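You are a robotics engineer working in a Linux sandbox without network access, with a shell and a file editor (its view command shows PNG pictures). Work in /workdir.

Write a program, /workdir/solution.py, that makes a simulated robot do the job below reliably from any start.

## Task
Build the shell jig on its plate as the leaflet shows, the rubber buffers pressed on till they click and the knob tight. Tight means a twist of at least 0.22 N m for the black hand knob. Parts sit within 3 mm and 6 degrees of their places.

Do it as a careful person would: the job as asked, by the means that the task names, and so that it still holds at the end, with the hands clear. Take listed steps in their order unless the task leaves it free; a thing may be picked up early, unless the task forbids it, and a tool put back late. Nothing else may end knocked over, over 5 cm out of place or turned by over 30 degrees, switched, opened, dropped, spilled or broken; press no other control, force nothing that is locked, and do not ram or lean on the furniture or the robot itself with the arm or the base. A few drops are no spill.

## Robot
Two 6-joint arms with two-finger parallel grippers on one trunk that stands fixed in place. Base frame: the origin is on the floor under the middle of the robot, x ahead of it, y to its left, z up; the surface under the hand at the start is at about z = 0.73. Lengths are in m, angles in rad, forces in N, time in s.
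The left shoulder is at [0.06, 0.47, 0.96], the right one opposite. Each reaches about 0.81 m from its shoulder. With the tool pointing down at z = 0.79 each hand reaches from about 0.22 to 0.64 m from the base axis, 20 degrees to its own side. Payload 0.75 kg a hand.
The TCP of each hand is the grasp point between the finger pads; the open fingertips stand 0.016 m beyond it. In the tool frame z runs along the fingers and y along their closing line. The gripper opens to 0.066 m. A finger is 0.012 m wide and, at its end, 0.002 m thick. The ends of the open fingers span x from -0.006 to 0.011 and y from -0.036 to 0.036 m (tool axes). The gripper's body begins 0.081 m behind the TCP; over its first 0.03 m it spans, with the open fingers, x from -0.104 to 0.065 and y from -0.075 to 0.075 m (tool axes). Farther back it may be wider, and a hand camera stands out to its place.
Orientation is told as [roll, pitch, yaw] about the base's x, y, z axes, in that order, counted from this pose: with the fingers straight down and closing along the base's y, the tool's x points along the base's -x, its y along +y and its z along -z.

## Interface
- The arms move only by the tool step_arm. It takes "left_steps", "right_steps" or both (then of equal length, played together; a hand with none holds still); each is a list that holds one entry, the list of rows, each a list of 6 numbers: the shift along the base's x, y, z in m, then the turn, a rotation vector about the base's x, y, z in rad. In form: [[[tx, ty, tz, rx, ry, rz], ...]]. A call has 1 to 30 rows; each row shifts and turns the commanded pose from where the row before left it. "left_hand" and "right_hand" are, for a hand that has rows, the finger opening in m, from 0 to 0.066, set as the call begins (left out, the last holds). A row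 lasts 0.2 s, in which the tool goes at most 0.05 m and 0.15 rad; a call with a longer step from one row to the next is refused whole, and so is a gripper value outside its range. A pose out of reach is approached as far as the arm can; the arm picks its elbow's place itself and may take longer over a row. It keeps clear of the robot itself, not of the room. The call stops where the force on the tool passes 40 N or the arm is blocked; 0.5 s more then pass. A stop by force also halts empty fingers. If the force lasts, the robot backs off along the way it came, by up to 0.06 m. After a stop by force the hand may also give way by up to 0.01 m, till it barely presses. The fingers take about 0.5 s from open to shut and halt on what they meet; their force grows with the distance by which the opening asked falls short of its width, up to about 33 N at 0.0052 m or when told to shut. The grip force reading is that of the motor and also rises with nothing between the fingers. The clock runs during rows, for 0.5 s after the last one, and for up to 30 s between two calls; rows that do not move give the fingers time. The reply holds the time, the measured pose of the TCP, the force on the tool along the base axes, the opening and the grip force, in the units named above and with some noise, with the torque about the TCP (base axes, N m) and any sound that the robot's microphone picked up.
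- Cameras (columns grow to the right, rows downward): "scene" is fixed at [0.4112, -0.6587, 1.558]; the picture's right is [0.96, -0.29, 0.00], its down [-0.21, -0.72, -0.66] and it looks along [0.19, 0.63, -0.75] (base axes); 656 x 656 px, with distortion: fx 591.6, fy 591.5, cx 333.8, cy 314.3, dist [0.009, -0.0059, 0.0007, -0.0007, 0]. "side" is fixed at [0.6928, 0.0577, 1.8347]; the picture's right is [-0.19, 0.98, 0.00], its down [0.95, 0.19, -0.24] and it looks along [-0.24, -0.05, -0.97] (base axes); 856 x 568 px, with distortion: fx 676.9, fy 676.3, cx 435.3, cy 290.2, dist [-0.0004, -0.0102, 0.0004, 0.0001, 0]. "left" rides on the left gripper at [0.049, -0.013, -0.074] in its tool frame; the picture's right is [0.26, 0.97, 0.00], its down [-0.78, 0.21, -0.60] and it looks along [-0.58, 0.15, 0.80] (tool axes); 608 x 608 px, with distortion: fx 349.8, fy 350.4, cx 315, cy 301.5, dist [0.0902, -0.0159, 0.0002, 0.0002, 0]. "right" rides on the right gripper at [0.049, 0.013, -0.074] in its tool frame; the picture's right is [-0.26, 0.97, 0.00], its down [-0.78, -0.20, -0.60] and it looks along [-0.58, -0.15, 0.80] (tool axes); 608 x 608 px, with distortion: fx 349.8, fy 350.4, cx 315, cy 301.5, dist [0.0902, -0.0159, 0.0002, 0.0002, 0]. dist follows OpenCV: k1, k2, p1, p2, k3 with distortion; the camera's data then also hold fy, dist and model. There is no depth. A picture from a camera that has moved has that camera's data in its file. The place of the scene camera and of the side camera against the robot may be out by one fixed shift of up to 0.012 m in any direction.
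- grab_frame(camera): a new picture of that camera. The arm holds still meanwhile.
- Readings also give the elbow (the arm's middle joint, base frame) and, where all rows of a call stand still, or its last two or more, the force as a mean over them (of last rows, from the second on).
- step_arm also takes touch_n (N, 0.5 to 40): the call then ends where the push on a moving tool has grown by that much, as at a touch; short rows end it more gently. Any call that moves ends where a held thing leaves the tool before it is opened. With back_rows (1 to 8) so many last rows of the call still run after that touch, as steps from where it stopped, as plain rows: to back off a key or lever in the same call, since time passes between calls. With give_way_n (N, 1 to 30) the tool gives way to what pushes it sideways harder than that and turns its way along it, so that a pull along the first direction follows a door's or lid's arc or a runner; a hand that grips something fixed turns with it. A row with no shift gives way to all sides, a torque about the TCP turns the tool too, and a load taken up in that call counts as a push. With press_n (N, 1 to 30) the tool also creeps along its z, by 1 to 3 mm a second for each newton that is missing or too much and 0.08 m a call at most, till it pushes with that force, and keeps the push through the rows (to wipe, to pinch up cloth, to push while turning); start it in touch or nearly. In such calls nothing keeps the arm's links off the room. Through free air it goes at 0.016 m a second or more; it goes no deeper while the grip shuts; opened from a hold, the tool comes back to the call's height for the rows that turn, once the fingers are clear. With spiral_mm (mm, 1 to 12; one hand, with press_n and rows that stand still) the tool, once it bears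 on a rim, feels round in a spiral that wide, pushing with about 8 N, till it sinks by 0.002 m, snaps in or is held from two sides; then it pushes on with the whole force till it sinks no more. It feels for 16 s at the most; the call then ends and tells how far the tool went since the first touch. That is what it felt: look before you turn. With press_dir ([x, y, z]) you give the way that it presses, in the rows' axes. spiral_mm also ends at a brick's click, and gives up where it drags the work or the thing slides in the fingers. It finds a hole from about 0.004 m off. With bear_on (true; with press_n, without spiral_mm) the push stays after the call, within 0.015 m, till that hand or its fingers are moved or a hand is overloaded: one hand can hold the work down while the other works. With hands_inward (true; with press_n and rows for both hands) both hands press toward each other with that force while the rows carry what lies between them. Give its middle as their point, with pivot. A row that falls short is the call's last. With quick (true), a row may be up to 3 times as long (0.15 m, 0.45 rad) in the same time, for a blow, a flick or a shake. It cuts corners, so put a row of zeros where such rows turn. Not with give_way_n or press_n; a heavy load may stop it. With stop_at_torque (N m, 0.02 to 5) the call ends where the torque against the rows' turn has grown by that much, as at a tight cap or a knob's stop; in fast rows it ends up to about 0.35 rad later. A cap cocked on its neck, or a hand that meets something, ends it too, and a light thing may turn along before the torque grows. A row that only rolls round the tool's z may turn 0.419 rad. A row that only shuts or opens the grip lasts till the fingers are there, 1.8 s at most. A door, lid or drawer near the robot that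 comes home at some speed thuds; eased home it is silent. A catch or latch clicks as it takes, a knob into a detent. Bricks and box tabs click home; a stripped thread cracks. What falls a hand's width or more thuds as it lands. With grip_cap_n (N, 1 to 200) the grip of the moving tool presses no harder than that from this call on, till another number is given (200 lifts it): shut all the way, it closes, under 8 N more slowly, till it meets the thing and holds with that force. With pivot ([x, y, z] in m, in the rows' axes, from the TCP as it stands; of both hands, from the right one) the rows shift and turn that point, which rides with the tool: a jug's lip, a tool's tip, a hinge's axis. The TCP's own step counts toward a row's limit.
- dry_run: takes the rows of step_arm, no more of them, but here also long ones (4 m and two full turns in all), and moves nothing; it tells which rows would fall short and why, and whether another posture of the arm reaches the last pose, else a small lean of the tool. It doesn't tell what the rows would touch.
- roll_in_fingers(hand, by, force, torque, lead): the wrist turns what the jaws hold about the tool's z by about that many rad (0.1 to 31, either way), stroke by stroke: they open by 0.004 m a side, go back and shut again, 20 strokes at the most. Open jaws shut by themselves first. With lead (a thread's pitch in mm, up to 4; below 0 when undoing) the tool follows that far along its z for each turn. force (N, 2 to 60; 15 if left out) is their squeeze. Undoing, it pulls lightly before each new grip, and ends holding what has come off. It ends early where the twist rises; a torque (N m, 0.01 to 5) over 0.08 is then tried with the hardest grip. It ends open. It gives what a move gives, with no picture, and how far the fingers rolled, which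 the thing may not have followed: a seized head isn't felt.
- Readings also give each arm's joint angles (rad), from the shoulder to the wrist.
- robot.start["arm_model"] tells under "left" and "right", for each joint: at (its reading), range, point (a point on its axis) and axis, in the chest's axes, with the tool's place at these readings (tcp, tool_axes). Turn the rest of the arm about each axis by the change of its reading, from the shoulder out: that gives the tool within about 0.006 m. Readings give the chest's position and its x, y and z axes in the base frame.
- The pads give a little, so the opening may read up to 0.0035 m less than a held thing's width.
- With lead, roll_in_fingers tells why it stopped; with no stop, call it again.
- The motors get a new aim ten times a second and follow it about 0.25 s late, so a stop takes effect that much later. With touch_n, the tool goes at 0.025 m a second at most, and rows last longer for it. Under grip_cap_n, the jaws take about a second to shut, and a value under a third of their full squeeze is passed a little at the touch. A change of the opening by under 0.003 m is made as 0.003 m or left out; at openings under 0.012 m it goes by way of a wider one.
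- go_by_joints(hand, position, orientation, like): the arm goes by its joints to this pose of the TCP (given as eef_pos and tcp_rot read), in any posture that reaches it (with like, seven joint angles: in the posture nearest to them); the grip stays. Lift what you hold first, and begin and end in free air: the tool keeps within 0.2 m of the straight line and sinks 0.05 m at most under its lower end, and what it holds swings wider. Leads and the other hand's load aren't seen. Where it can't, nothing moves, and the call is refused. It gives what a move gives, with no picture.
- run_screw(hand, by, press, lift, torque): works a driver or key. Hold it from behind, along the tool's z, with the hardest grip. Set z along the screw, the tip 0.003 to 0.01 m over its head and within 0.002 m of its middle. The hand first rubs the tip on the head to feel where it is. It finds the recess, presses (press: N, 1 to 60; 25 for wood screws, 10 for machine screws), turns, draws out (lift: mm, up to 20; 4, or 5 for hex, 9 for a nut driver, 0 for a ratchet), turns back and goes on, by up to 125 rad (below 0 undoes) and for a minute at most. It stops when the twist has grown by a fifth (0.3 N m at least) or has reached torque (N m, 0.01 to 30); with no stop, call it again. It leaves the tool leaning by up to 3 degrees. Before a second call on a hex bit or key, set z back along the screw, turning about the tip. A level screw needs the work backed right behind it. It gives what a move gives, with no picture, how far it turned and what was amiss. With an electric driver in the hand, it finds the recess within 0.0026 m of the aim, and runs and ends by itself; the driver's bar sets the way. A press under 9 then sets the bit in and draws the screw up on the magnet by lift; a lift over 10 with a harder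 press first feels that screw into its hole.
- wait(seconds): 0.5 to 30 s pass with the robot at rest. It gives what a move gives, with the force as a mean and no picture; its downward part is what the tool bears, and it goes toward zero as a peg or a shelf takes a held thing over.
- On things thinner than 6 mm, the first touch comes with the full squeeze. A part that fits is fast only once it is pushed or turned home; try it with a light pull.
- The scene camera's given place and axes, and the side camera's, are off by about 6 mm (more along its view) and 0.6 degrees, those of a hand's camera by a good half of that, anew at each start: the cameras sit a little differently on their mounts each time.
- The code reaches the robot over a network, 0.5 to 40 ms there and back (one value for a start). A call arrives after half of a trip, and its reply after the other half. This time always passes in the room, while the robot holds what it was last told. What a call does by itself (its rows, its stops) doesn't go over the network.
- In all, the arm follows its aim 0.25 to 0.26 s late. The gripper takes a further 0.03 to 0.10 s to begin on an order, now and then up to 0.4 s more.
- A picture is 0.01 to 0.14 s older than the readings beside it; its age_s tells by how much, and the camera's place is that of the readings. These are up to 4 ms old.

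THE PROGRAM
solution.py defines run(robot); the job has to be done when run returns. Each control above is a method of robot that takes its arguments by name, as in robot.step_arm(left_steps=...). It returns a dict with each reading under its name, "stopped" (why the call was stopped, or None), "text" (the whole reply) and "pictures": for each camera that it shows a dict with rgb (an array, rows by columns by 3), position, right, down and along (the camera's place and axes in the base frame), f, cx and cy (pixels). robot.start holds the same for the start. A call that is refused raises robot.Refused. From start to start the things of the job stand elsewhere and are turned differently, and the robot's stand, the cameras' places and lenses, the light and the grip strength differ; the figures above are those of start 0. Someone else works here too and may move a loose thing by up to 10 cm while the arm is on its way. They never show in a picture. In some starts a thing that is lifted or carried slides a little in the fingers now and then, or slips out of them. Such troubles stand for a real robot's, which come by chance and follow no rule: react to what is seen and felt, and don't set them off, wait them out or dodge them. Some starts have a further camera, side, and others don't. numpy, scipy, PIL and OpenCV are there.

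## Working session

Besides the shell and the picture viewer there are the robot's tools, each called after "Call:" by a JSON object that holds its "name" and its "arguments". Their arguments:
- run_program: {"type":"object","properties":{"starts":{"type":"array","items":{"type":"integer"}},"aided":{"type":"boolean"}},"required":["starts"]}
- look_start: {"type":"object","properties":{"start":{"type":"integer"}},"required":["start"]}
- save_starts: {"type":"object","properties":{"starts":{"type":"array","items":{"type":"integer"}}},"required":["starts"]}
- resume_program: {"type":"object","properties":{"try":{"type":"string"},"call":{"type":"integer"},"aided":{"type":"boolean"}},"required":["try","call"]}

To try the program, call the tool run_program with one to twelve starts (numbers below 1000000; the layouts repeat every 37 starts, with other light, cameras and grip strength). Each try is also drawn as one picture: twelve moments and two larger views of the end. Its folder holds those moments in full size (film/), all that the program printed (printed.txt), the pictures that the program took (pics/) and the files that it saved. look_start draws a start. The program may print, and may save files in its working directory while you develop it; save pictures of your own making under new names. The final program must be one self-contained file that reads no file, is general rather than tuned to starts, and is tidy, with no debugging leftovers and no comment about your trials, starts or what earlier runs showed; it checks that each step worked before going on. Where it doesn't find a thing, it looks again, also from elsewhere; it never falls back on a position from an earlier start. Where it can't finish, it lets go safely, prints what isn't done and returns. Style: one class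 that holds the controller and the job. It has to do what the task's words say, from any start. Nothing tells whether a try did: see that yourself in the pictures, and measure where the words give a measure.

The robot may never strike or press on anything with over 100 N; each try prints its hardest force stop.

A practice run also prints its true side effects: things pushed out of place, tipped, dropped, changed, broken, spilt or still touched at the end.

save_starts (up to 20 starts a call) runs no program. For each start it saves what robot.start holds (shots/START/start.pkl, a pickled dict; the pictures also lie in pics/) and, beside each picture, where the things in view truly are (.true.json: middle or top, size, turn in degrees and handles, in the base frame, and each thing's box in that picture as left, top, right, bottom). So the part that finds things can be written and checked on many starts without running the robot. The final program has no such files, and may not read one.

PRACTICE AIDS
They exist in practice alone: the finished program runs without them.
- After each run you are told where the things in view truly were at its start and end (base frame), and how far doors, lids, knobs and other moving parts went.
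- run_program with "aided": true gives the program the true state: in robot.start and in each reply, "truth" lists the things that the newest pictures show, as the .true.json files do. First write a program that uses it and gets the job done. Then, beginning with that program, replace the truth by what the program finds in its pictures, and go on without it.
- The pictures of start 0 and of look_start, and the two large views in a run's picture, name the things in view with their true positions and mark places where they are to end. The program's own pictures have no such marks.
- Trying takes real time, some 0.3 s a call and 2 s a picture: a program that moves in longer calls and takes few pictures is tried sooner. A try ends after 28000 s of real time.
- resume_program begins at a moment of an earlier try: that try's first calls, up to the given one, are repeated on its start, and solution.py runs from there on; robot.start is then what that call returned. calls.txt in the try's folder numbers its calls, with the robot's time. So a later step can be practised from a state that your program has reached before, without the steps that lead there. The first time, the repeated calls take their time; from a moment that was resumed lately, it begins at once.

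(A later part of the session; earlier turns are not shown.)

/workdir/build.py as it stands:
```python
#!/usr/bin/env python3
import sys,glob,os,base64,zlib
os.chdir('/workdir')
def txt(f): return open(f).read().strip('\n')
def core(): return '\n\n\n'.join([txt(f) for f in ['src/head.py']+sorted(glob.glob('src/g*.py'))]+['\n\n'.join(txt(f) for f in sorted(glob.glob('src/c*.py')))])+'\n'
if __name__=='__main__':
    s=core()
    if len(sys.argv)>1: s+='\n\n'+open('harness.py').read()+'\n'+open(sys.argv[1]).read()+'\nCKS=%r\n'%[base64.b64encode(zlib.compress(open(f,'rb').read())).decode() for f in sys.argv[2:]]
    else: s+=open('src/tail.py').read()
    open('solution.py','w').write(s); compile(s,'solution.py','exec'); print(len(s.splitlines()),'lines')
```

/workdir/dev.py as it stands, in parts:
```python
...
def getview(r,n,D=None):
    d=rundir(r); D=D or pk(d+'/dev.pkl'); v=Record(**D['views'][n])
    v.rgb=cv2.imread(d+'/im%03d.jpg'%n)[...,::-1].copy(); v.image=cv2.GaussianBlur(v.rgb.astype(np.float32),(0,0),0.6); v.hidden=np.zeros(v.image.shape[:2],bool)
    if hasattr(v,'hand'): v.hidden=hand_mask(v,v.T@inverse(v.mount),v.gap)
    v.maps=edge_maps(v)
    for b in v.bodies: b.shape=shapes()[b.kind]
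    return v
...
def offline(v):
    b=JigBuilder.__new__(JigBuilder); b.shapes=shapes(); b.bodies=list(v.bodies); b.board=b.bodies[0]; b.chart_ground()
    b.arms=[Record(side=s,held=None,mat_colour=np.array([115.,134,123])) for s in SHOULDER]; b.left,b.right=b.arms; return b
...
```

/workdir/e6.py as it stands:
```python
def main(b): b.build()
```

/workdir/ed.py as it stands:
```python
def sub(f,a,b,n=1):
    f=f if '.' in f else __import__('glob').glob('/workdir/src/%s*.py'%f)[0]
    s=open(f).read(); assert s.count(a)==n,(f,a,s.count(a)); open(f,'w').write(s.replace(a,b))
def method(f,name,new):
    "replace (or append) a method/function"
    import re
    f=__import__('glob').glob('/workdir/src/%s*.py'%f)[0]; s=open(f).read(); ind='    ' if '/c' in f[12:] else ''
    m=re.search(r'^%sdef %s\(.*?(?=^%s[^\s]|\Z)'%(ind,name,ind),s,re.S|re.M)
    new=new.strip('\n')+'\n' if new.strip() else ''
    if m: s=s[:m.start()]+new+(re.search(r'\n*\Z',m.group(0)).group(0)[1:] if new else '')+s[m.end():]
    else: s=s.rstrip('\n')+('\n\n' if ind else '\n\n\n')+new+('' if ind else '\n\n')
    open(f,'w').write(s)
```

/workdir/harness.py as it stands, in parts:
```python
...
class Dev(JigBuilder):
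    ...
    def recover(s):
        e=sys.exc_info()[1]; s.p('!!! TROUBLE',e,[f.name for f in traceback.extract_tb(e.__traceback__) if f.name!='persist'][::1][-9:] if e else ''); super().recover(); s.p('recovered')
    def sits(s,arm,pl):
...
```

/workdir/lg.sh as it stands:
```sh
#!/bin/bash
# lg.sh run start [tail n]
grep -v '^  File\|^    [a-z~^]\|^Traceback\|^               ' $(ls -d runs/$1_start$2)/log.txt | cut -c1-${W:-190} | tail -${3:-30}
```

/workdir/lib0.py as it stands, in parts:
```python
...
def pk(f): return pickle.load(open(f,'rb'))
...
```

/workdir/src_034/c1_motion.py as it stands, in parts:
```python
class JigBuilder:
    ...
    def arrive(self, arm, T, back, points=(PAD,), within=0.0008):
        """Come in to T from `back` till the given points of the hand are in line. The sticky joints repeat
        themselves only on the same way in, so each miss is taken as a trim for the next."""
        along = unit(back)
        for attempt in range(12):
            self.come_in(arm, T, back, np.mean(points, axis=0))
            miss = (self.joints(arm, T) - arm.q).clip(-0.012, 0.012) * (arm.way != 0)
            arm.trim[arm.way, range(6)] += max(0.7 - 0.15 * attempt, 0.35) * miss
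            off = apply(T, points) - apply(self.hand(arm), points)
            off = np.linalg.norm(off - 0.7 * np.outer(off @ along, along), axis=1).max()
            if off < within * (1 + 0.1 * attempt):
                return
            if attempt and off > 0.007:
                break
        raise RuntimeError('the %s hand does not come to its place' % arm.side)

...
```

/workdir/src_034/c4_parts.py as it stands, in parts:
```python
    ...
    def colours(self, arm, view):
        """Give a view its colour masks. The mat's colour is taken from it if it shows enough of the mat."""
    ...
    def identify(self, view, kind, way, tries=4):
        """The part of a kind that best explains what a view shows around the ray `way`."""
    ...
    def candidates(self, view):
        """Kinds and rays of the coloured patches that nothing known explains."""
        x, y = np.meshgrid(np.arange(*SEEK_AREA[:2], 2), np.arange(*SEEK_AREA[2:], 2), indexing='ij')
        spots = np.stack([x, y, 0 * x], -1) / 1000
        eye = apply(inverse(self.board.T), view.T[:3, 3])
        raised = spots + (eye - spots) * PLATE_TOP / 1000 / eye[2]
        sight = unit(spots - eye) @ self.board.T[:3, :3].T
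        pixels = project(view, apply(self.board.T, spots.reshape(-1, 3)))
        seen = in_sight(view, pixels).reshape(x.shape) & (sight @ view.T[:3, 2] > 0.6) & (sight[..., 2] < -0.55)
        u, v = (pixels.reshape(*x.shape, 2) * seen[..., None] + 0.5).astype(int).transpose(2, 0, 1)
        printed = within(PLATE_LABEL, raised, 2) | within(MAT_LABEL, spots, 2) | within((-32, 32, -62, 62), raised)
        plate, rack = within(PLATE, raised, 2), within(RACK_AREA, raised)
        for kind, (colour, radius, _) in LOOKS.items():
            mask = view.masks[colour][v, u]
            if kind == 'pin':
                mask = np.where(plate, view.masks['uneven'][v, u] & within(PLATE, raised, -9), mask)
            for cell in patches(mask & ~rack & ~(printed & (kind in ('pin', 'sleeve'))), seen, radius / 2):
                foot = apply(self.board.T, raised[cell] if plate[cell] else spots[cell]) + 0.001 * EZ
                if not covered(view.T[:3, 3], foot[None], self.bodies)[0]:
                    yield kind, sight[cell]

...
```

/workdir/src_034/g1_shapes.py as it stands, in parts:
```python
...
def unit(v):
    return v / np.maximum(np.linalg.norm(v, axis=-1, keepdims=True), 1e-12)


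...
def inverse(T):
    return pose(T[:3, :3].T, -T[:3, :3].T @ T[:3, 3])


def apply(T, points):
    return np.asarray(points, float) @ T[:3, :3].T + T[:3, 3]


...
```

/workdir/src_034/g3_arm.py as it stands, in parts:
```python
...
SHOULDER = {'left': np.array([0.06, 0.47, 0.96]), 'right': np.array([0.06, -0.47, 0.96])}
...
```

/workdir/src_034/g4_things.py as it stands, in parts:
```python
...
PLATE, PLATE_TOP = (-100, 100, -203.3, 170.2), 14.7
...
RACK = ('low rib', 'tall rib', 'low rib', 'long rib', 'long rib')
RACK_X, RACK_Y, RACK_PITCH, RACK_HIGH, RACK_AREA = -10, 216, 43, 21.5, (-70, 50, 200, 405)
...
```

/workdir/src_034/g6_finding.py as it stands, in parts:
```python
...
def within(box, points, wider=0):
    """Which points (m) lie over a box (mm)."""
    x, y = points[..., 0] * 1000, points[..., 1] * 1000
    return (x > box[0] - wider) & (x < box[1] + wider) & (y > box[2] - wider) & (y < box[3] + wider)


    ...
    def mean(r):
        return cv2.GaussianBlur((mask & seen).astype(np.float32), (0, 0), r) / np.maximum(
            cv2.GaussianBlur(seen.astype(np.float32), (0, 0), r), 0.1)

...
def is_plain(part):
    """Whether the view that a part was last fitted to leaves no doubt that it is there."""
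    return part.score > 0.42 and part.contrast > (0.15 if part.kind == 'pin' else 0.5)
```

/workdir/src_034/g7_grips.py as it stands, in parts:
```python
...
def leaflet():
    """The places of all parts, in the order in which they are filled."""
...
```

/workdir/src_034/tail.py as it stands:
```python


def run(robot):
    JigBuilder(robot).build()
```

View /workdir/v/a.png

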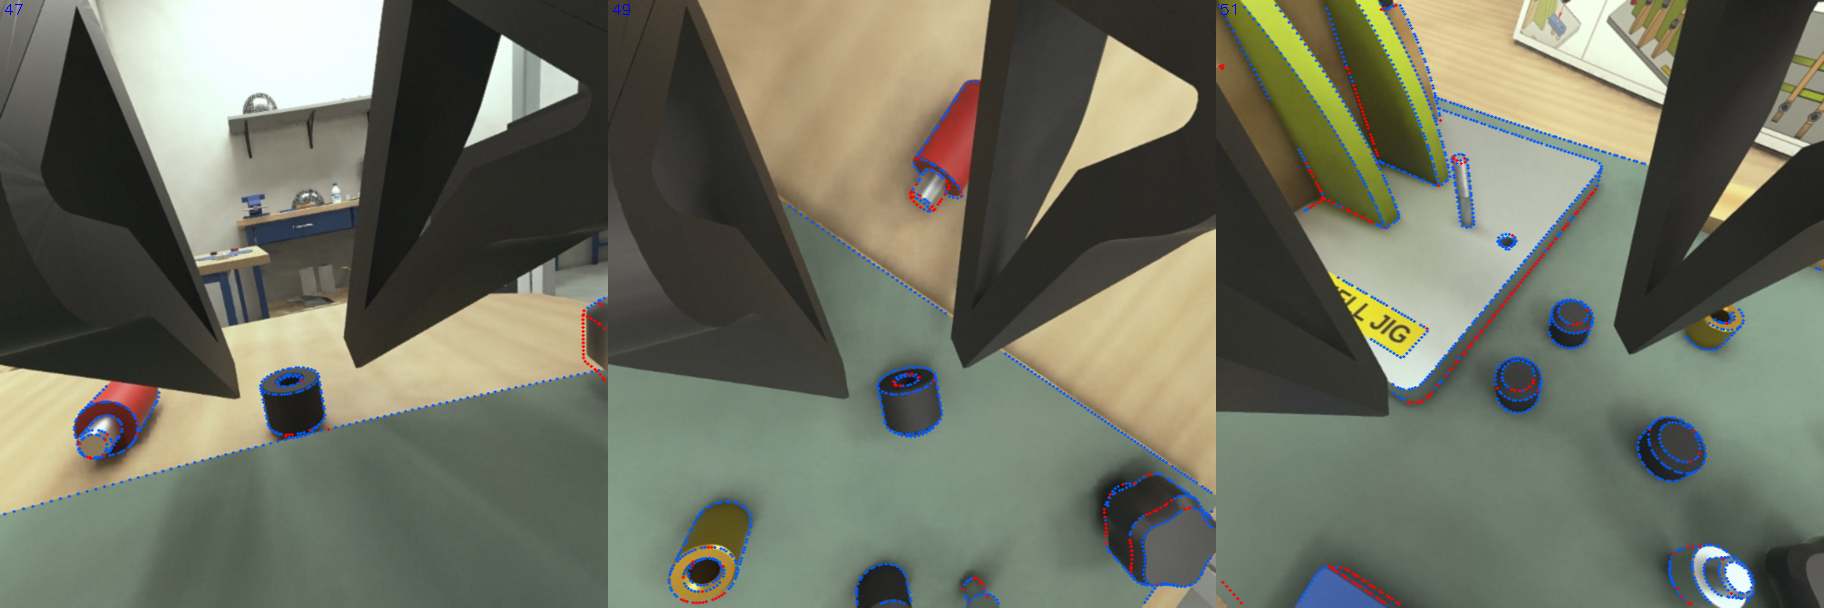

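```bash
cd /workdir && W=170 ./lg.sh 034 312 2000 | awk -F'[[ ]' '{n=$2+0; if (n>0) cur=n} (cur>=116 && cur<=134) || (cur>=156 && cur<=172)'; for s in 267 280 285 302 308 312 315 318; do echo $s $(grep -c 'lower to.*False' runs/034_start$s/log.txt) $(grep 'wind' runs/034_start$s/log.txt | tail -1 | cut -c1-200); done
```

```text
[118 773s] look left im 31 score 0.77 corr [2.9 -4.6 -0.8 -0.5 -0.8 -0.1]
[118 775s]   held 0.76 grip [2.6 4.7 -2.0 0.3 0.2 -0.6] tall rib [-2.5 -3.3 235.9] tilt 1 
[120 783s]   arrive 2 to [1.9 -1.8 -1.2 0.6 -0.1 -0.6]
[121 785s]   lower to 125.0 True calls 0 off [-0.2 -6.0 7.3 1.1 0.8 1.5]
[125 804s]     push 1.5 moved [6.5 -3.6 -3.5 -1.1 -0.0 -0.7] F [-2.5, -0.1, 6.7] gap 0.0117
[126 808s]     push 3 moved [11.6 24.1 10.3 -3.3 3.5 -12.3] F [-0.9, 2.7, 3.1] gap 0.0117
[126 808s]   lower to 74.6 False calls 5 off [4.0 -35.3 20.1 0.6 2.1 8.4]
[127 810s] look left im 32 score 0.67 corr [1.1 5.3 -0.2 1.4 -0.4 0.2]
[127 811s]   held 0.73 grip [15.8 -27.9 -1.7 0.3 -0.0 -0.4] tall rib [0.0 1.8 164.4] tilt 1 
[129 830s]   arrive 2 to [2.6 1.7 0.4 0.6 -0.2 -0.1]
[130 835s]   lower to 49.6 True calls 0 off [-0.3 -3.2 2.1 1.1 -0.1 1.3]
[134 859s]     push 2.5 moved [0.1 -1.4 -2.1 -0.5 0.2 -1.2] F [1.6, -6.6, 8.6] gap 0.0117
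[157 982s]   lower to 74.6 True calls 2 off [0.6 -3.6 -3.1 -0.6 0.0 0.4]
[158 984s] look left im 36 score 0.67 corr [-0.8 -1.2 0.4 -0.1 -0.0 -0.7]
[158 986s]   held 0.76 grip [2.4 -2.6 0.7 -0.1 -0.0 0.1] low rib [-0.9 -62.0 147.4] tilt 0 
[159 996s]   arrive 1 to [1.1 0.9 -1.0 -0.3 -0.0 0.8]
[160 1002s]   lower to 49.6 True calls 0 off [4.2 -5.4 1.7 0.4 0.4 -0.3]
[164 1030s]     push 2.5 moved [14.8 12.4 -6.3 -1.9 2.5 -9.0] F [2.2, -2.3, 4.0] gap 0.0117
[165 1036s]     push 5 moved [9.0 15.1 -8.3 -0.9 1.3 -7.9] F [10.8, -16.1, 7.4] gap 0.0117
[165 1036s]   lower to -1.0 False calls 5 off [7.3 -23.7 6.6 0.8 1.6 1.1]
[169 1048s] look left im 37 score 0.68 corr [1.3 -1.6 1.2 -0.1 -0.5 -0.6]
[169 1048s]   follow True [3.1 0.7 -0.2 -0.0 0.2 -0.4] low rib [0.0 -62.0 72.9] tilt 0 
[169 1048s]   sits True [0.2 -0.3 3.2]
[169 1048s] CHECKPOINT p3
[169 1048s] === PLACE 4 low rib
[169 1054s] PLAN 3s low rib [-10.0 302.0 58.6] tilt 0 
     take left cost 5.6 pad [42.0 0.0 36.0] rel 20 lean 20 skew -0 cam under open 24 q [-0.38  0.41  2.06  0.34  0.34 -0.77] 
     put  left cost 4.0 pad [42.0 0.0 36.0] rel 20 lean 20 skew -0 cam under open 24 q [-0.83  0.75  1.33  0.32  0.82 -1.09] at [0.0 62.0 14.7] tilt 0
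[172 1072s] look left im 38 score 0.69 corr [0.8 -0.4 0.6 0.2 0.0 0.0]
[172 1073s]   follow True [1.0 -0.2 1.5 0.3 0.2 -0.3] low rib [-9.7 302.2 58.3] tilt 0 
267 12 [676 3602s] wind 0.2 200 True 0.18/36.1 0.42/36.1 0.59/36.1
280 10 [696 3506s] wind 0.1 200 True 0.16/37.1 0.20/37.1 0.29/37.1 0.25/36.9 0.22/36.7 0.21/36.7 0.20/36.4 0.09/36.1 0.05/35.7 0.14/35.7 0.31/35.7 0.37/35.7 0.45/35.6
285 7 [668 3484s] wind 0.5 200 True 0.15/36.5 0.42/36.5 0.53/36.5
302 12 [648 3445s] wind 0.3 200 True 0.25/35.8 0.38/35.8 0.48/35.8
308 7 [623 3174s] wind -0.5 200 True 0.32/36.6 0.43/36.6 0.45/36.6
312 12 [716 3787s] wind 0.0 200 True 0.29/36.3 0.50/36.3
315 14 [584 3158s] wind -0.2 200 True 0.33/35.7 0.45/35.7
318 14 [617 3423s] wind 0.5 200 True 0.20/36.7 0.35/36.7 0.53/36.7
```

```bash
cd /workdir && grep -h "STOPPED" runs/0{2[0-9],3[0-24]}_start*/log.txt | sed 's/STOPPED [0-9]* //; s/row [0-9]*//; s/at [0-9]* N//' | cut -c1-140 | sort | uniq -c | sort -rn | head; echo; grep -H "TROUBLE" runs/0{29,3[0-24]}_start*/log.txt | sed 's/log.txt:/ /; s/!!! TROUBLE//' | cut -c6-150; ls -d runs/0{29,3[0-24]}_start* | wc -l
```

```text
     11    stopped in  (right hand): the torque grew by the amount asked; the commanded pose is now the measured one
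      7    stopped in  (right hand): the held thing left the tool; the commanded pose is now the measured one
      7    stopped in  (right hand): the force on the tool passed its limit  (the readings are from after the stop); the commanded pose is now the m
      7    stopped in  (left hand): the force on the tool passed its limit  (the readings are from after the stop); the commanded pose is now the me
      3    stopped in  (right hand): the force on the tool changed by as much as was asked; the commanded pose now lies on the row's line, as far al
      2    stopped in  (left hand): the held thing left the tool; the commanded pose is now the measured one
      1    stopped (left hand): the force on the tool passed its limit  (the readings are from after the stop); the commanded pose is now the measur

029_start150/ [216 1110s]  the buffer is not in its place ['fill', 'fill', 'sits', 'sits']
029_start150/ [302 1550s]  the left hand does not come to its place ['fill', 'fill', 'bring', 'insert', 'perch', 'enter', 'arrive', 'arrive']
029_start150/ [351 1765s]  there is no way to get at the buffer ['fill', 'fill', 'bring', 'carry', 'next_move', 'next_move']
029_start150/ [506 2346s]  there is no way to get at the buffer ['fill', 'fill', 'bring', 'carry', 'next_move', 'next_move']
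029_start150/ [512 2365s]  there is no way to get at the buffer ['fill', 'fill', 'bring', 'carry', 'next_move', 'next_move']
029_start150/ [516 2379s]  there is no way to get at the buffer ['fill', 'fill', 'bring', 'carry', 'next_move', 'next_move']
029_start150/ [524 2406s]  there is no way to get at the buffer ['fill', 'fill', 'bring', 'carry', 'next_move', 'next_move']
029_start150/ [532 2433s]  there is no way to get at the buffer ['fill', 'fill', 'bring', 'carry', 'next_move', 'next_move']
029_start159/ [276 1440s]  the buffer is no longer where it was ['fill', 'fill', 'bring', 'carry', 'pick', 'pick']
029_start159/ [398 1957s]  the buffer is not in its place ['fill', 'fill', 'sits', 'sits']
029_start162/ [204 1108s]  the buffer is not in its place ['fill', 'fill', 'sits', 'sits']
029_start162/ [273 1483s]  the right hand does not come to its place ['fill', 'fill', 'bring', 'insert', 'perch', 'enter', 'arrive', 'arrive']
029_start162/ [564 2762s]  the buffer is not in its place ['fill', 'fill', 'sits', 'sits']
029_start162/ [601 2892s]  the buffer is not to be seen in the hand ['fill', 'fill', 'bring', 'carry', 'set_down', 'put', 'hover', 'observe', 'ob
029_start162/ [655 3052s]  there is no way to get at the buffer ['fill', 'fill', 'bring', 'carry', 'next_move', 'next_move']
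029_start162/ [659 3060s]  there is no way to get at the buffer ['fill', 'fill', 'bring', 'carry', 'next_move', 'next_move']
029_start162/ [663 3069s]  there is no way to get at the buffer ['fill', 'fill', 'bring', 'carry', 'next_move', 'next_move']
029_start162/ [667 3078s]  there is no way to get at the buffer ['fill', 'fill', 'bring', 'carry', 'next_move', 'next_move']
029_start162/ [671 3087s]  there is no way to get at the buffer ['fill', 'fill', 'bring', 'carry', 'next_move', 'next_move']
029_start172/ [146 908s]  the left arm was stopped: stopped in row 23 (left hand): the held thing left the tool; the commanded pose is now the me
029_start172/ [158 962s]  the low rib is not in the rack ['fill', 'fill', 'bring', 'choose']
029_start172/ [166 1023s]  the low rib is not in the rack ['fill', 'fill', 'bring', 'choose']
029_start172/ [174 1056s]  the low rib is not in the rack ['fill', 'fill', 'bring', 'choose']
029_start172/ [182 1094s]  the low rib is not in the rack ['fill', 'fill', 'bring', 'choose']
029_start178/ [327 1728s]  no clear way for the right arm ['fill', 'fill', 'bring', 'carry', 'pick', 'pick', 'approach', 'travel']
030_start187/ [154 682s]  no clear way for the left arm ['fill', 'fill', 'bring', 'carry', 'pick', 'pick', 'approach', 'travel']
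030_start190/ [371 1511s]  the right arm was stopped: stopped in row 6 (right hand): the force on the tool passed its limit at 41 N (the readings
030_start195/ [386 1617s]  the buffer is no longer where it was ['fill', 'fill', 'bring', 'carry', 'pick', 'pick']
030_start195/ [576 2303s]  the right arm was stopped: stopped in row 14 (right hand): the held thing left the tool; the commanded pose is now the
030_start209/ [48 232s]  there is no way to get at the buffer ['clear_site', 'carry', 'next_move', 'next_move']
030_start209/ [63 333s]  the buffer is not to be seen in the hand ['clear_site', 'carry', 'set_down', 'put', 'hover', 'observe', 'observe']
030_start209/ [120 582s]  no clear way for the left arm ['fill', 'fill', 'bring', 'carry', 'pick', 'pick', 'approach', 'travel']
030_start209/ [122 618s]  no clear way for the left arm ['fill', 'fill', 'bring', 'carry', 'pick', 'pick', 'approach', 'travel']
030_start209/ [124 656s]  no clear way for the left arm ['fill', 'fill', 'bring', 'carry', 'pick', 'pick', 'approach', 'travel']
030_start209/ [126 694s]  no clear way for the left arm ['fill', 'fill', 'bring', 'carry', 'pick', 'pick', 'approach', 'travel']
030_start209/ [225 1162s]  there is no way to get at the buffer ['fill', 'fill', 'bring', 'carry', 'next_move', 'next_move']
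030_start209/ [233 1210s]  the buffer is no longer where it was ['fill', 'fill', 'bring', 'carry', 'pick', 'pick']
030_start209/ [418 1855s]  there is no way to get at the buffer ['fill', 'fill', 'bring', 'carry', 'next_move', 'next_move']
030_start209/ [426 1892s]  there is no way to get at the buffer ['fill', 'fill', 'bring', 'carry', 'next_move', 'next_move']
030_start209/ [434 1935s]  there is no way to get at the buffer ['fill', 'fill', 'bring', 'carry', 'next_move', 'next_move']
030_start209/ [441 1984s]  there is no way to get at the buffer ['fill', 'fill', 'bring', 'carry', 'next_move', 'next_move']
030_start209/ [445 2024s]  there is no way to get at the buffer ['fill', 'fill', 'bring', 'carry', 'next_move', 'next_move']
030_start212/ [121 577s]  the low rib is not to be seen in the hand ['fill', 'fill', 'bring', 'insert', 'put', 'hover', 'observe', 'observe']
030_start212/ [138 631s]  no clear way for the left arm ['fill', 'fill', 'bring', 'choose', '<genexpr>', '<genexpr>', 'look_at', 'travel']
030_start212/ [140 633s]  no clear way for the left arm ['fill', 'fill', 'bring', 'choose', '<genexpr>', '<genexpr>', 'look_at', 'travel']
030_start212/ [142 636s]  no clear way for the left arm ['fill', 'fill', 'bring', 'choose', '<genexpr>', '<genexpr>', 'look_at', 'travel']
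030_start212/ [144 639s]  no clear way for the left arm ['fill', 'fill', 'bring', 'choose', '<genexpr>', '<genexpr>', 'look_at', 'travel']
030_start216/ [185 829s]  no clear way for the left arm ['fill', 'bring', 'carry', 'set_down', 'put', 'hover', 'travel', 'park', 'travel']
031_start200/ [245 1605s]  the buffer is no longer where it was ['fill', 'fill', 'bring', 'carry', 'pick', 'pick']
031_start200/ [493 3164s]  the right arm was stopped: stopped in row 10 (right hand): the held thing left the tool; the commanded pose is now the
031_start200/ [560 3407s]  the right arm was stopped: stopped in row 7 (right hand): the held thing left the tool; the commanded pose is now the 
031_start200/ [579 3467s]  the right arm was stopped: stopped in row 22 (right hand): the held thing left the tool; the commanded pose is now the
031_start210/ [557 3514s]  the right arm was stopped: stopped in row 7 (right hand): the held thing left the tool; the commanded pose is now the 
032_start263/ [53 569s]  no clear way for the left arm ['fill', 'fill', 'bring', 'insert', 'put', 'hover', 'travel']
032_start263/ [169 1320s]  the left arm was stopped: stopped in row 11 (left hand): the force on the tool passed its limit at 40 N (the readings 
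032_start263/ [518 3689s]  the pin has slid in the fingers ['fill', 'fill', 'bring', 'insert', 'put', 'enter']
032_start266/ [479 3429s]  the strap has slid in the fingers ['fill', 'fill', 'bring', 'insert', 'put', 'enter']
032_start287/ [431 3401s]  the sleeve is no longer where it was ['fill', 'fill', 'bring', 'carry', 'pick', 'pick']
032_start287/ [449 3525s]  the sleeve has slid in the fingers ['fill', 'fill', 'bring', 'insert', 'put', 'enter']
032_start295/ [214 1915s]  the buffer is no longer where it was ['fill', 'fill', 'bring', 'carry', 'pick', 'pick']
034_start280/ [331 1800s]  the left arm was stopped: stopped in row 6 (left hand): the force on the tool passed its limit at 40 N (the readings a
034_start302/ [387 2197s]  the buffer is no longer where it was ['fill', 'fill', 'bring', 'carry', 'pick', 'pick']
034_start312/ [413 2396s]  the buffer is no longer where it was ['fill', 'fill', 'bring', 'carry', 'pick', 'pick']
034_start318/ [252 1564s]  the right arm was stopped: stopped in row 8 (right hand): the force on the tool passed its limit at 40 N (the readings
40
```

```bash
cd /workdir && python3 - <<'EOF'
from ed import *
sub('c1','''            off = np.linalg.norm(off - 0.7 * np.outer(off @ along, along), axis=1).max()
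            if off < within * (1 + 0.1 * attempt):
                return
            if attempt and off > 0.007:
                break
''','''            aside = np.linalg.norm(off - 0.7 * np.outer(off @ along, along), axis=1).max()
            if aside < within * (1 + 0.1 * attempt):
                return
            if attempt and aside > 0.007 or -off.mean(0) @ along > 0.009:
                break
''')
sub('c8','tries=5','tries=7')
sub('c4','''        plate, rack = within(PLATE, raised, 2), within(RACK_AREA, raised)
''','''        plate, rack = within(PLATE, raised, 2), within(RACK_AREA, raised) & (not self.places[len(RACK) - 1].done)
''')
EOF
cat > t.py <<'EOF'
from dev import *
import itertools
n=0
for d in sorted(glob.glob('runs/03[24]_start*')):
    D=pk(d+'/dev.pkl')
    for k,x in enumerate(D['views']):
        if x['cam'] not in SHOULDER or 'bodies' not in x or sum(b.placed and b.kind in RACK for b in x['bodies'])<5: continue
        B=x['bodies'][0].T; c=apply(B,(-0.01,0.28,0)); s=unit(c-x['T'][:3,3])
        if s@x['T'][:3,2]<0.7 or s[2]>-0.5: continue
        v=getview('/workdir/'+d,k,D); b=offline(v); b.places=leaflet(); b.places[4].done=True; b.colours(b.left,v); n+=1
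        for kind,way in b.candidates(v):
            p=v.T[:3,3]+way*(0.755-v.T[2,3])/way[2]
            if within(RACK_AREA,apply(inverse(B),p),10):
                t=time.time(); f=b.identify(v,kind,way); print(d,k,kind,f and (round(f.score,2),round(f.contrast,2),round(f.shown,2),is_plain(f)),round(time.time()-t,1))
print(n,'views')
EOF
timeout 550 python3 t.py
```

```text
27 views
```

```bash
cd /workdir && python3 lint.py | grep -v "'self'"; ./build.py e6.py && rm -rf src_035 && cp -r src src_035
```

```text
no doc: ['__init__']
2087 lines
2205 lines
```

Call:
{"name": "run_program", "arguments": {"starts": [335,342,344,347,357,360,363,366]}}

```text
start 335: the program ran to its end; ended at 2357 s after 910 calls; force stops 0; side effects: none; picture: runs/035_start335/film.png
truly, at the start (base frame, m): long rib middle [0.51, 0.468, 0.812], turned 0.0 degrees; long rib middle [0.51, 0.425, 0.812], turned 0.0 degrees; low cross rib middle [0.51, 0.382, 0.8], turned 0.0 degrees; tall cross rib middle [0.51, 0.339, 0.809], turned 0.0 degrees; low cross rib middle [0.51, 0.296, 0.8], turned 0.0 degrees; stop post middle [0.642, -0.335, 0.75], turned -169.0 degrees; heel pin middle [0.398, -0.13, 0.761], turned 144.0 degrees; brass sleeve middle [0.382, -0.003, 0.751], turned -132.0 degrees; clamp strap middle [0.375, -0.288, 0.748], turned 98.0 degrees; rubber buffer middle [0.452, -0.168, 0.75], turned -112.0 degrees; rubber buffer middle [0.654, 0.081, 0.75], turned -112.0 degrees; rubber buffer middle [0.524, -0.211, 0.75], turned 12.0 degrees; rubber buffer middle [0.347, -0.057, 0.75], turned 13.0 degrees; rubber buffer middle [0.383, -0.096, 0.75], turned -91.0 degrees; rubber buffer middle [0.582, -0.228, 0.75], turned 45.0 degrees; black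 hand knob middle [0.531, -0.299, 0.754], turned 18.0 degrees
truly, at the end (base frame, m): long rib middle [0.495, 0.079, 0.817], turned -90.0 degrees; long rib middle [0.543, 0.079, 0.817], turned -90.0 degrees; low cross rib middle [0.52, 0.141, 0.815], turned 180.0 degrees; tall cross rib middle [0.52, 0.079, 0.824], turned 0.0 degrees; low cross rib middle [0.519, 0.017, 0.815], turned -1.0 degrees; stop post middle [0.52, 0.227, 0.767], turned -88.0 degrees; heel pin middle [0.519, -0.107, 0.766], turned 147.0 degrees; brass sleeve middle [0.519, -0.079, 0.766], turned -142.0 degrees; clamp strap middle [0.52, -0.082, 0.781], turned -90.0 degrees; rubber buffer middle [0.464, 0.141, 0.838], turned 48.0 degrees; rubber buffer middle [0.575, 0.016, 0.838], turned 71.0 degrees; rubber buffer middle [0.576, 0.079, 0.861], turned 42.0 degrees; rubber buffer middle [0.463, 0.018, 0.838], turned 60.0 degrees; rubber buffer middle [0.464, 0.079, 0.861], turned -43.0 degrees; rubber buffer middle [0.576, 0.141, 0.838], turned -136.0 degrees; black hand knob middle [0.519, -0.079, 0.799], turned 43.0 degrees
Trouble: the long rib is not in its place
Trouble: the buffer is not to be seen in the hand
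Trouble: the buffer is no longer where it was
Trouble: there is no way to get at the pin
The jig is built and its knob is tight.
real 5162 s, of it robot 4036 s, calls 910, pictures 132, sim 2357 s MB 373

start 342: the program ran to its end; ended at 1842 s after 694 calls; force stops 0; side effects: none; picture: runs/035_start342/film.png
truly, at the start (base frame, m): long rib middle [0.51, 0.418, 0.812], turned 0.0 degrees; long rib middle [0.51, 0.375, 0.812], turned 0.0 degrees; low cross rib middle [0.51, 0.332, 0.8], turned 0.0 degrees; tall cross rib middle [0.51, 0.289, 0.809], turned 0.0 degrees; low cross rib middle [0.51, 0.246, 0.8], turned 0.0 degrees; stop post middle [0.643, -0.413, 0.74], turned 0.0 degrees; heel pin middle [0.363, -0.349, 0.761], turned -97.0 degrees; brass sleeve middle [0.383, -0.19, 0.751], turned 105.0 degrees; clamp strap middle [0.357, -0.08, 0.748], turned -103.0 degrees; rubber buffer middle [0.565, -0.225, 0.75], turned -90.0 degrees; rubber buffer middle [0.312, -0.265, 0.738], turned -72.0 degrees; rubber buffer middle [0.482, -0.214, 0.75], turned 32.0 degrees; rubber buffer middle [0.314, -0.01, 0.738], turned -82.0 degrees; rubber buffer middle [0.548, -0.291, 0.75], turned 59.0 degrees; rubber buffer middle [0.563, -0.339, 0.75], turned -151.0 degrees; black hand knob middle [0.438, -0.28, 0.754], turned -54.0 degrees
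truly, at the end (base frame, m): long rib middle [0.496, 0.03, 0.817], turned -90.0 degrees; long rib middle [0.544, 0.03, 0.817], turned -90.0 degrees; low cross rib middle [0.52, 0.092, 0.815], turned -1.0 degrees; tall cross rib middle [0.52, 0.03, 0.824], turned 0.0 degrees; low cross rib middle [0.52, -0.032, 0.815], turned -1.0 degrees; stop post middle [0.52, 0.178, 0.767], turned 71.0 degrees; heel pin middle [0.519, -0.156, 0.766], turned 57.0 degrees; clamp strap middle [0.52, -0.131, 0.781], turned -90.0 degrees; rubber buffer middle [0.464, -0.031, 0.838], turned -101.0 degrees; rubber buffer middle [0.576, -0.032, 0.838], turned -102.0 degrees; rubber buffer middle [0.576, 0.091, 0.838], turned 122.0 degrees; rubber buffer middle [0.576, 0.029, 0.861], turned 173.0 degrees; rubber buffer middle [0.464, 0.092, 0.838], turned -9.0 degrees; rubber buffer middle [0.464, 0.03, 0.861], turned -91.0 degrees; black hand knob middle [0.52, -0.128, 0.799], turned 68.0 degrees
The jig is built and its knob is tight.
real 4468 s, of it robot 3522 s, calls 694, pictures 103, sim 1842 s MB 369

start 344: the program ran to its end; ended at 1696 s after 656 calls; force stops 0; side effects: none; picture: runs/035_start344/film.png
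truly, at the start (base frame, m): long rib middle [0.51, 0.418, 0.812], turned 0.0 degrees; long rib middle [0.51, 0.375, 0.812], turned 0.0 degrees; low cross rib middle [0.51, 0.332, 0.8], turned 0.0 degrees; tall cross rib middle [0.51, 0.289, 0.809], turned 0.0 degrees; low cross rib middle [0.51, 0.246, 0.8], turned 0.0 degrees; stop post middle [0.55, -0.302, 0.762], turned 39.0 degrees; heel pin middle [0.675, -0.318, 0.74], turned -91.0 degrees; brass sleeve middle [0.371, -0.02, 0.751], turned 98.0 degrees; clamp strap middle [0.379, -0.362, 0.748], turned -99.0 degrees; rubber buffer middle [0.496, -0.209, 0.75], turned -23.0 degrees; rubber buffer middle [0.424, -0.391, 0.74], turned 12.0 degrees; rubber buffer middle [0.599, -0.364, 0.75], turned 70.0 degrees; rubber buffer middle [0.383, 0.084, 0.75], turned -122.0 degrees; rubber buffer middle [0.65, -0.114, 0.75], turned -178.0 degrees; rubber buffer middle [0.352, -0.092, 0.75], turned 92.0 degrees; black hand knob middle [0.346, -0.154, 0.754], turned 7.0 degrees
truly, at the end (base frame, m): long rib middle [0.496, 0.03, 0.817], turned -90.0 degrees; long rib middle [0.544, 0.03, 0.817], turned -90.0 degrees; low cross rib middle [0.52, 0.092, 0.815], turned -1.0 degrees; tall cross rib middle [0.519, 0.03, 0.824], turned 0.0 degrees; low cross rib middle [0.519, -0.032, 0.815], turned 0.0 degrees; stop post middle [0.52, 0.178, 0.767], turned 96.0 degrees; heel pin middle [0.519, -0.156, 0.766], turned 158.0 degrees; brass sleeve middle [0.52, -0.129, 0.766], turned 66.0 degrees; clamp strap middle [0.519, -0.131, 0.781], turned -90.0 degrees; rubber buffer middle [0.575, -0.032, 0.838], turned -121.0 degrees; rubber buffer middle [0.464, 0.092, 0.838], turned 173.0 degrees; rubber buffer middle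 [0.463, -0.032, 0.838], turned 72.0 degrees; rubber buffer middle [0.575, 0.03, 0.861], turned -145.0 degrees; rubber buffer middle [0.576, 0.091, 0.838], turned -66.0 degrees; rubber buffer middle [0.463, 0.031, 0.861], turned 140.0 degrees; black hand knob middle [0.519, -0.128, 0.799], turned 41.0 degrees
The jig is built and its knob is tight.
real 3851 s, of it robot 3005 s, calls 656, pictures 95, sim 1696 s MB 351

start 347: the program ran to its end; ended at 1811 s after 731 calls; force stops 0; side effects: none; picture: runs/035_start347/film.png
truly, at the start (base frame, m): long rib middle [0.51, 0.468, 0.812], turned 0.0 degrees; long rib middle [0.51, 0.425, 0.812], turned 0.0 degrees; low cross rib middle [0.51, 0.382, 0.8], turned 0.0 degrees; tall cross rib middle [0.51, 0.339, 0.809], turned 0.0 degrees; low cross rib middle [0.51, 0.296, 0.8], turned 0.0 degrees; stop post middle [0.61, -0.14, 0.757], turned -109.0 degrees; heel pin middle [0.369, -0.135, 0.761], turned -108.0 degrees; brass sleeve middle [0.445, -0.323, 0.751], turned 117.0 degrees; clamp strap middle [0.383, -0.275, 0.748], turned -103.0 degrees; rubber buffer middle [0.536, -0.179, 0.75], turned 57.0 degrees; rubber buffer middle [0.437, -0.273, 0.75], turned -89.0 degrees; rubber buffer middle [0.584, -0.264, 0.75], turned -99.0 degrees; rubber buffer middle [0.387, 0.019, 0.75], turned 119.0 degrees; rubber buffer middle [0.374, -0.203, 0.75], turned 82.0 degrees; rubber buffer middle [0.431, -0.207, 0.75], turned -109.0 degrees; black hand knob middle [0.498, -0.295, 0.754], turned -145.0 degrees
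truly, at the end (base frame, m): long rib middle [0.496, 0.079, 0.817], turned -90.0 degrees; long rib middle [0.544, 0.079, 0.817], turned -90.0 degrees; low cross rib middle [0.52, 0.141, 0.815], turned 0.0 degrees; tall cross rib middle [0.52, 0.079, 0.824], turned -1.0 degrees; low cross rib middle [0.519, 0.017, 0.815], turned 0.0 degrees; stop post middle [0.52, 0.227, 0.767], turned -125.0 degrees; heel pin middle [0.519, -0.107, 0.766], turned -105.0 degrees; brass sleeve middle [0.519, -0.079, 0.766], turned -95.0 degrees; clamp strap middle [0.519, -0.083, 0.781], turned -90.0 degrees; rubber buffer middle [0.576, 0.141, 0.838], turned 143.0 degrees; rubber buffer middle [0.464, 0.141, 0.838], turned 1.0 degrees; rubber buffer middle [0.576, 0.078, 0.861], turned 5.0 degrees; rubber buffer middle [0.575, 0.017, 0.838], turned 74.0 degrees; rubber buffer middle [0.463, 0.017, 0.838], turned 175.0 degrees; rubber buffer middle [0.464, 0.08, 0.861], turned -49.0 degrees; black hand knob middle [0.519, -0.079, 0.799], turned -137.0 degrees
The jig is built and its knob is tight.
real 4298 s, of it robot 3387 s, calls 731, pictures 98, sim 1811 s MB 358

start 357: the program ran to its end; ended at 1822 s after 695 calls; force stops 0; side effects: none; picture: runs/035_start357/film.png
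truly, at the start (base frame, m): long rib middle [0.41, 0.418, 0.812], turned 0.0 degrees; long rib middle [0.41, 0.375, 0.812], turned 0.0 degrees; low cross rib middle [0.41, 0.332, 0.8], turned 0.0 degrees; tall cross rib middle [0.41, 0.289, 0.809], turned 0.0 degrees; low cross rib middle [0.41, 0.246, 0.8], turned 0.0 degrees; stop post middle [0.463, -0.388, 0.75], turned -86.0 degrees; heel pin middle [0.388, -0.272, 0.761], turned -47.0 degrees; brass sleeve middle [0.545, -0.148, 0.751], turned 144.0 degrees; clamp strap middle [0.257, -0.3, 0.748], turned -107.0 degrees; rubber buffer middle [0.571, 0.005, 0.738], turned -87.0 degrees; rubber buffer middle [0.32, -0.208, 0.75], turned 9.0 degrees; rubber buffer middle [0.325, -0.361, 0.75], turned 79.0 degrees; rubber buffer middle [0.287, -0.365, 0.75], turned -124.0 degrees; rubber buffer middle [0.5, -0.366, 0.75], turned -65.0 degrees; rubber buffer middle [0.486, -0.288, 0.75], turned -24.0 degrees; black hand knob middle [0.427, -0.329, 0.754], turned -86.0 degrees
truly, at the end (base frame, m): long rib middle [0.396, 0.031, 0.817], turned -90.0 degrees; long rib middle [0.444, 0.03, 0.817], turned 90.0 degrees; low cross rib middle [0.421, 0.093, 0.815], turned 179.0 degrees; tall cross rib middle [0.42, 0.03, 0.824], turned 180.0 degrees; low cross rib middle [0.42, -0.032, 0.815], turned 180.0 degrees; stop post middle [0.42, 0.178, 0.767], turned -57.0 degrees; heel pin middle [0.42, -0.156, 0.766], turned -10.0 degrees; brass sleeve middle [0.42, -0.128, 0.766], turned 153.0 degrees; clamp strap middle [0.42, -0.132, 0.781], turned -90.0 degrees; rubber buffer middle [0.476, -0.032, 0.838], turned 121.0 degrees; rubber buffer middle [0.476, 0.03, 0.861], turned 73.0 degrees; rubber buffer middle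 [0.365, 0.093, 0.838], turned -95.0 degrees; rubber buffer middle [0.364, 0.031, 0.861], turned 55.0 degrees; rubber buffer middle [0.364, -0.032, 0.838], turned -57.0 degrees; rubber buffer middle [0.477, 0.092, 0.838], turned 58.0 degrees; black hand knob middle [0.42, -0.128, 0.799], turned 8.0 degrees
Trouble: the buffer is not to be seen in the hand
The jig is built and its knob is tight.
real 4644 s, of it robot 3583 s, calls 695, pictures 101, sim 1822 s MB 366

start 360: the program ran to its end; ended at 1811 s after 756 calls; force stops 0; side effects: none; picture: runs/035_start360/film.png
truly, at the start (base frame, m): long rib middle [0.51, 0.518, 0.812], turned 0.0 degrees; long rib middle [0.51, 0.475, 0.812], turned 0.0 degrees; low cross rib middle [0.51, 0.432, 0.8], turned 0.0 degrees; tall cross rib middle [0.51, 0.389, 0.809], turned 0.0 degrees; low cross rib middle [0.51, 0.346, 0.8], turned 0.0 degrees; stop post middle [0.344, -0.226, 0.762], turned -23.0 degrees; heel pin middle [0.633, -0.282, 0.749], turned -134.0 degrees; brass sleeve middle [0.65, -0.077, 0.751], turned -102.0 degrees; clamp strap middle [0.456, -0.123, 0.748], turned -55.0 degrees; rubber buffer middle [0.588, -0.303, 0.738], turned -67.0 degrees; rubber buffer middle [0.343, -0.059, 0.75], turned -42.0 degrees; rubber buffer middle [0.387, -0.027, 0.75], turned 117.0 degrees; rubber buffer middle [0.584, -0.137, 0.75], turned 12.0 degrees; rubber buffer middle [0.546, -0.134, 0.75], turned -6.0 degrees; rubber buffer middle [0.367, -0.274, 0.75], turned -25.0 degrees; black hand knob middle [0.362, 0.044, 0.754], turned -47.0 degrees
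truly, at the end (base frame, m): long rib middle [0.496, 0.131, 0.817], turned -90.0 degrees; long rib middle [0.544, 0.131, 0.817], turned -90.0 degrees; low cross rib middle [0.52, 0.193, 0.815], turned 0.0 degrees; tall cross rib middle [0.519, 0.131, 0.824], turned -1.0 degrees; low cross rib middle [0.52, 0.069, 0.815], turned 0.0 degrees; stop post middle [0.52, 0.278, 0.767], turned 16.0 degrees; heel pin middle [0.519, -0.055, 0.766], turned -104.0 degrees; brass sleeve middle [0.52, -0.027, 0.766], turned -107.0 degrees; clamp strap middle [0.519, -0.031, 0.781], turned -92.0 degrees; rubber buffer middle [0.464, 0.069, 0.838], turned 31.0 degrees; rubber buffer middle [0.576, 0.193, 0.838], turned 18.0 degrees; rubber buffer middle [0.575, 0.13, 0.861], turned 170.0 degrees; rubber buffer middle [0.464, 0.193, 0.838], turned 42.0 degrees; rubber buffer middle [0.463, 0.131, 0.861], turned 43.0 degrees; rubber buffer middle [0.576, 0.069, 0.838], turned 100.0 degrees; black hand knob middle [0.519, -0.028, 0.799], turned -55.0 degrees
The jig is built and its knob is tight.
real 4512 s, of it robot 3550 s, calls 756, pictures 99, sim 1811 s MB 371

start 363: the program ran to its end; ended at 1869 s after 691 calls; force stops 0; side effects: none; picture: runs/035_start363/film.png
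truly, at the start (base frame, m): long rib middle [0.41, 0.418, 0.812], turned 0.0 degrees; long rib middle [0.41, 0.375, 0.812], turned 0.0 degrees; low cross rib middle [0.41, 0.332, 0.8], turned 0.0 degrees; tall cross rib middle [0.41, 0.289, 0.809], turned 0.0 degrees; low cross rib middle [0.41, 0.246, 0.8], turned 0.0 degrees; stop post middle [0.348, -0.315, 0.762], turned -163.0 degrees; heel pin middle [0.574, -0.236, 0.74], turned -59.0 degrees; brass sleeve middle [0.581, 0.02, 0.738], turned 90.0 degrees; clamp strap middle [0.282, -0.222, 0.748], turned 167.0 degrees; rubber buffer middle [0.282, -0.025, 0.75], turned -132.0 degrees; rubber buffer middle [0.548, -0.358, 0.75], turned -7.0 degrees; rubber buffer middle [0.326, -0.373, 0.75], turned 152.0 degrees; rubber buffer middle [0.262, -0.273, 0.75], turned -4.0 degrees; rubber buffer middle [0.492, -0.328, 0.75], turned -166.0 degrees; rubber buffer middle [0.416, -0.303, 0.75], turned 77.0 degrees; black hand knob middle [0.459, -0.214, 0.754], turned -72.0 degrees
truly, at the end (base frame, m): long rib middle [0.396, 0.03, 0.817], turned -90.0 degrees; long rib middle [0.444, 0.03, 0.817], turned 90.0 degrees; low cross rib middle [0.42, 0.092, 0.815], turned 179.0 degrees; tall cross rib middle [0.42, 0.03, 0.824], turned 180.0 degrees; low cross rib middle [0.42, -0.032, 0.815], turned 180.0 degrees; stop post middle [0.42, 0.178, 0.767], turned -101.0 degrees; heel pin middle [0.42, -0.156, 0.766], turned -110.0 degrees; brass sleeve middle [0.42, -0.127, 0.766], turned -16.0 degrees; clamp strap middle [0.42, -0.131, 0.781], turned -90.0 degrees; rubber buffer middle [0.476, -0.032, 0.838], turned 133.0 degrees; rubber buffer middle [0.476, 0.092, 0.838], turned 149.0 degrees; rubber buffer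 middle [0.364, 0.031, 0.861], turned -17.0 degrees; rubber buffer middle [0.364, 0.093, 0.838], turned 151.0 degrees; rubber buffer middle [0.364, -0.032, 0.838], turned -161.0 degrees; rubber buffer middle [0.476, 0.03, 0.861], turned 179.0 degrees; black hand knob middle [0.42, -0.128, 0.799], turned 17.0 degrees
Trouble: the left arm was stopped: stopped in row 6 (left hand): the held thing left the tool; the commanded pose is now the measured one
The jig is built and its knob is tight.
real 4441 s, of it robot 3458 s, calls 691, pictures 100, sim 1869 s MB 360

start 366: the program ran to its end; ended at 1650 s after 606 calls; force stops 0; side effects: none; picture: runs/035_start366/film.png
truly, at the start (base frame, m): long rib middle [0.41, 0.418, 0.812], turned 0.0 degrees; long rib middle [0.41, 0.375, 0.812], turned 0.0 degrees; low cross rib middle [0.41, 0.332, 0.8], turned 0.0 degrees; tall cross rib middle [0.41, 0.289, 0.809], turned 0.0 degrees; low cross rib middle [0.41, 0.246, 0.8], turned 0.0 degrees; stop post middle [0.489, -0.371, 0.762], turned -173.0 degrees; heel pin middle [0.548, -0.084, 0.761], turned -18.0 degrees; brass sleeve middle [0.355, -0.326, 0.751], turned -163.0 degrees; clamp strap middle [0.246, -0.246, 0.748], turned 101.0 degrees; rubber buffer middle [0.269, -0.051, 0.75], turned 161.0 degrees; rubber buffer middle [0.285, -0.171, 0.75], turned 165.0 degrees; rubber buffer middle [0.461, -0.246, 0.75], turned 164.0 degrees; rubber buffer middle [0.363, -0.265, 0.75], turned 19.0 degrees; rubber buffer middle [0.541, -0.356, 0.75], turned -110.0 degrees; rubber buffer middle [0.383, -0.392, 0.74], turned -1.0 degrees; black hand knob middle [0.299, -0.351, 0.754], turned 58.0 degrees
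truly, at the end (base frame, m): long rib middle [0.396, 0.031, 0.817], turned -90.0 degrees; long rib middle [0.444, 0.03, 0.817], turned 90.0 degrees; low cross rib middle [0.42, 0.092, 0.815], turned 179.0 degrees; tall cross rib middle [0.421, 0.03, 0.824], turned 179.0 degrees; low cross rib middle [0.42, -0.031, 0.815], turned 180.0 degrees; stop post middle [0.42, 0.178, 0.767], turned -83.0 degrees; heel pin middle [0.42, -0.156, 0.766], turned 12.0 degrees; brass sleeve middle [0.419, -0.128, 0.766], turned -93.0 degrees; clamp strap middle [0.42, -0.132, 0.781], turned -90.0 degrees; rubber buffer middle [0.476, 0.091, 0.838], turned -75.0 degrees; rubber buffer middle [0.477, 0.029, 0.861], turned -91.0 degrees; rubber buffer middle [0.476, -0.032, 0.838], turned 156.0 degrees; rubber buffer middle [0.365, 0.031, 0.861], turned -173.0 degrees; rubber buffer middle [0.364, 0.093, 0.838], turned 177.0 degrees; black hand knob middle [0.42, -0.128, 0.799], turned 164.0 degrees
The jig is built and its knob is tight.
real 3813 s, of it robot 2965 s, calls 606, pictures 91, sim 1650 s MB 353
```

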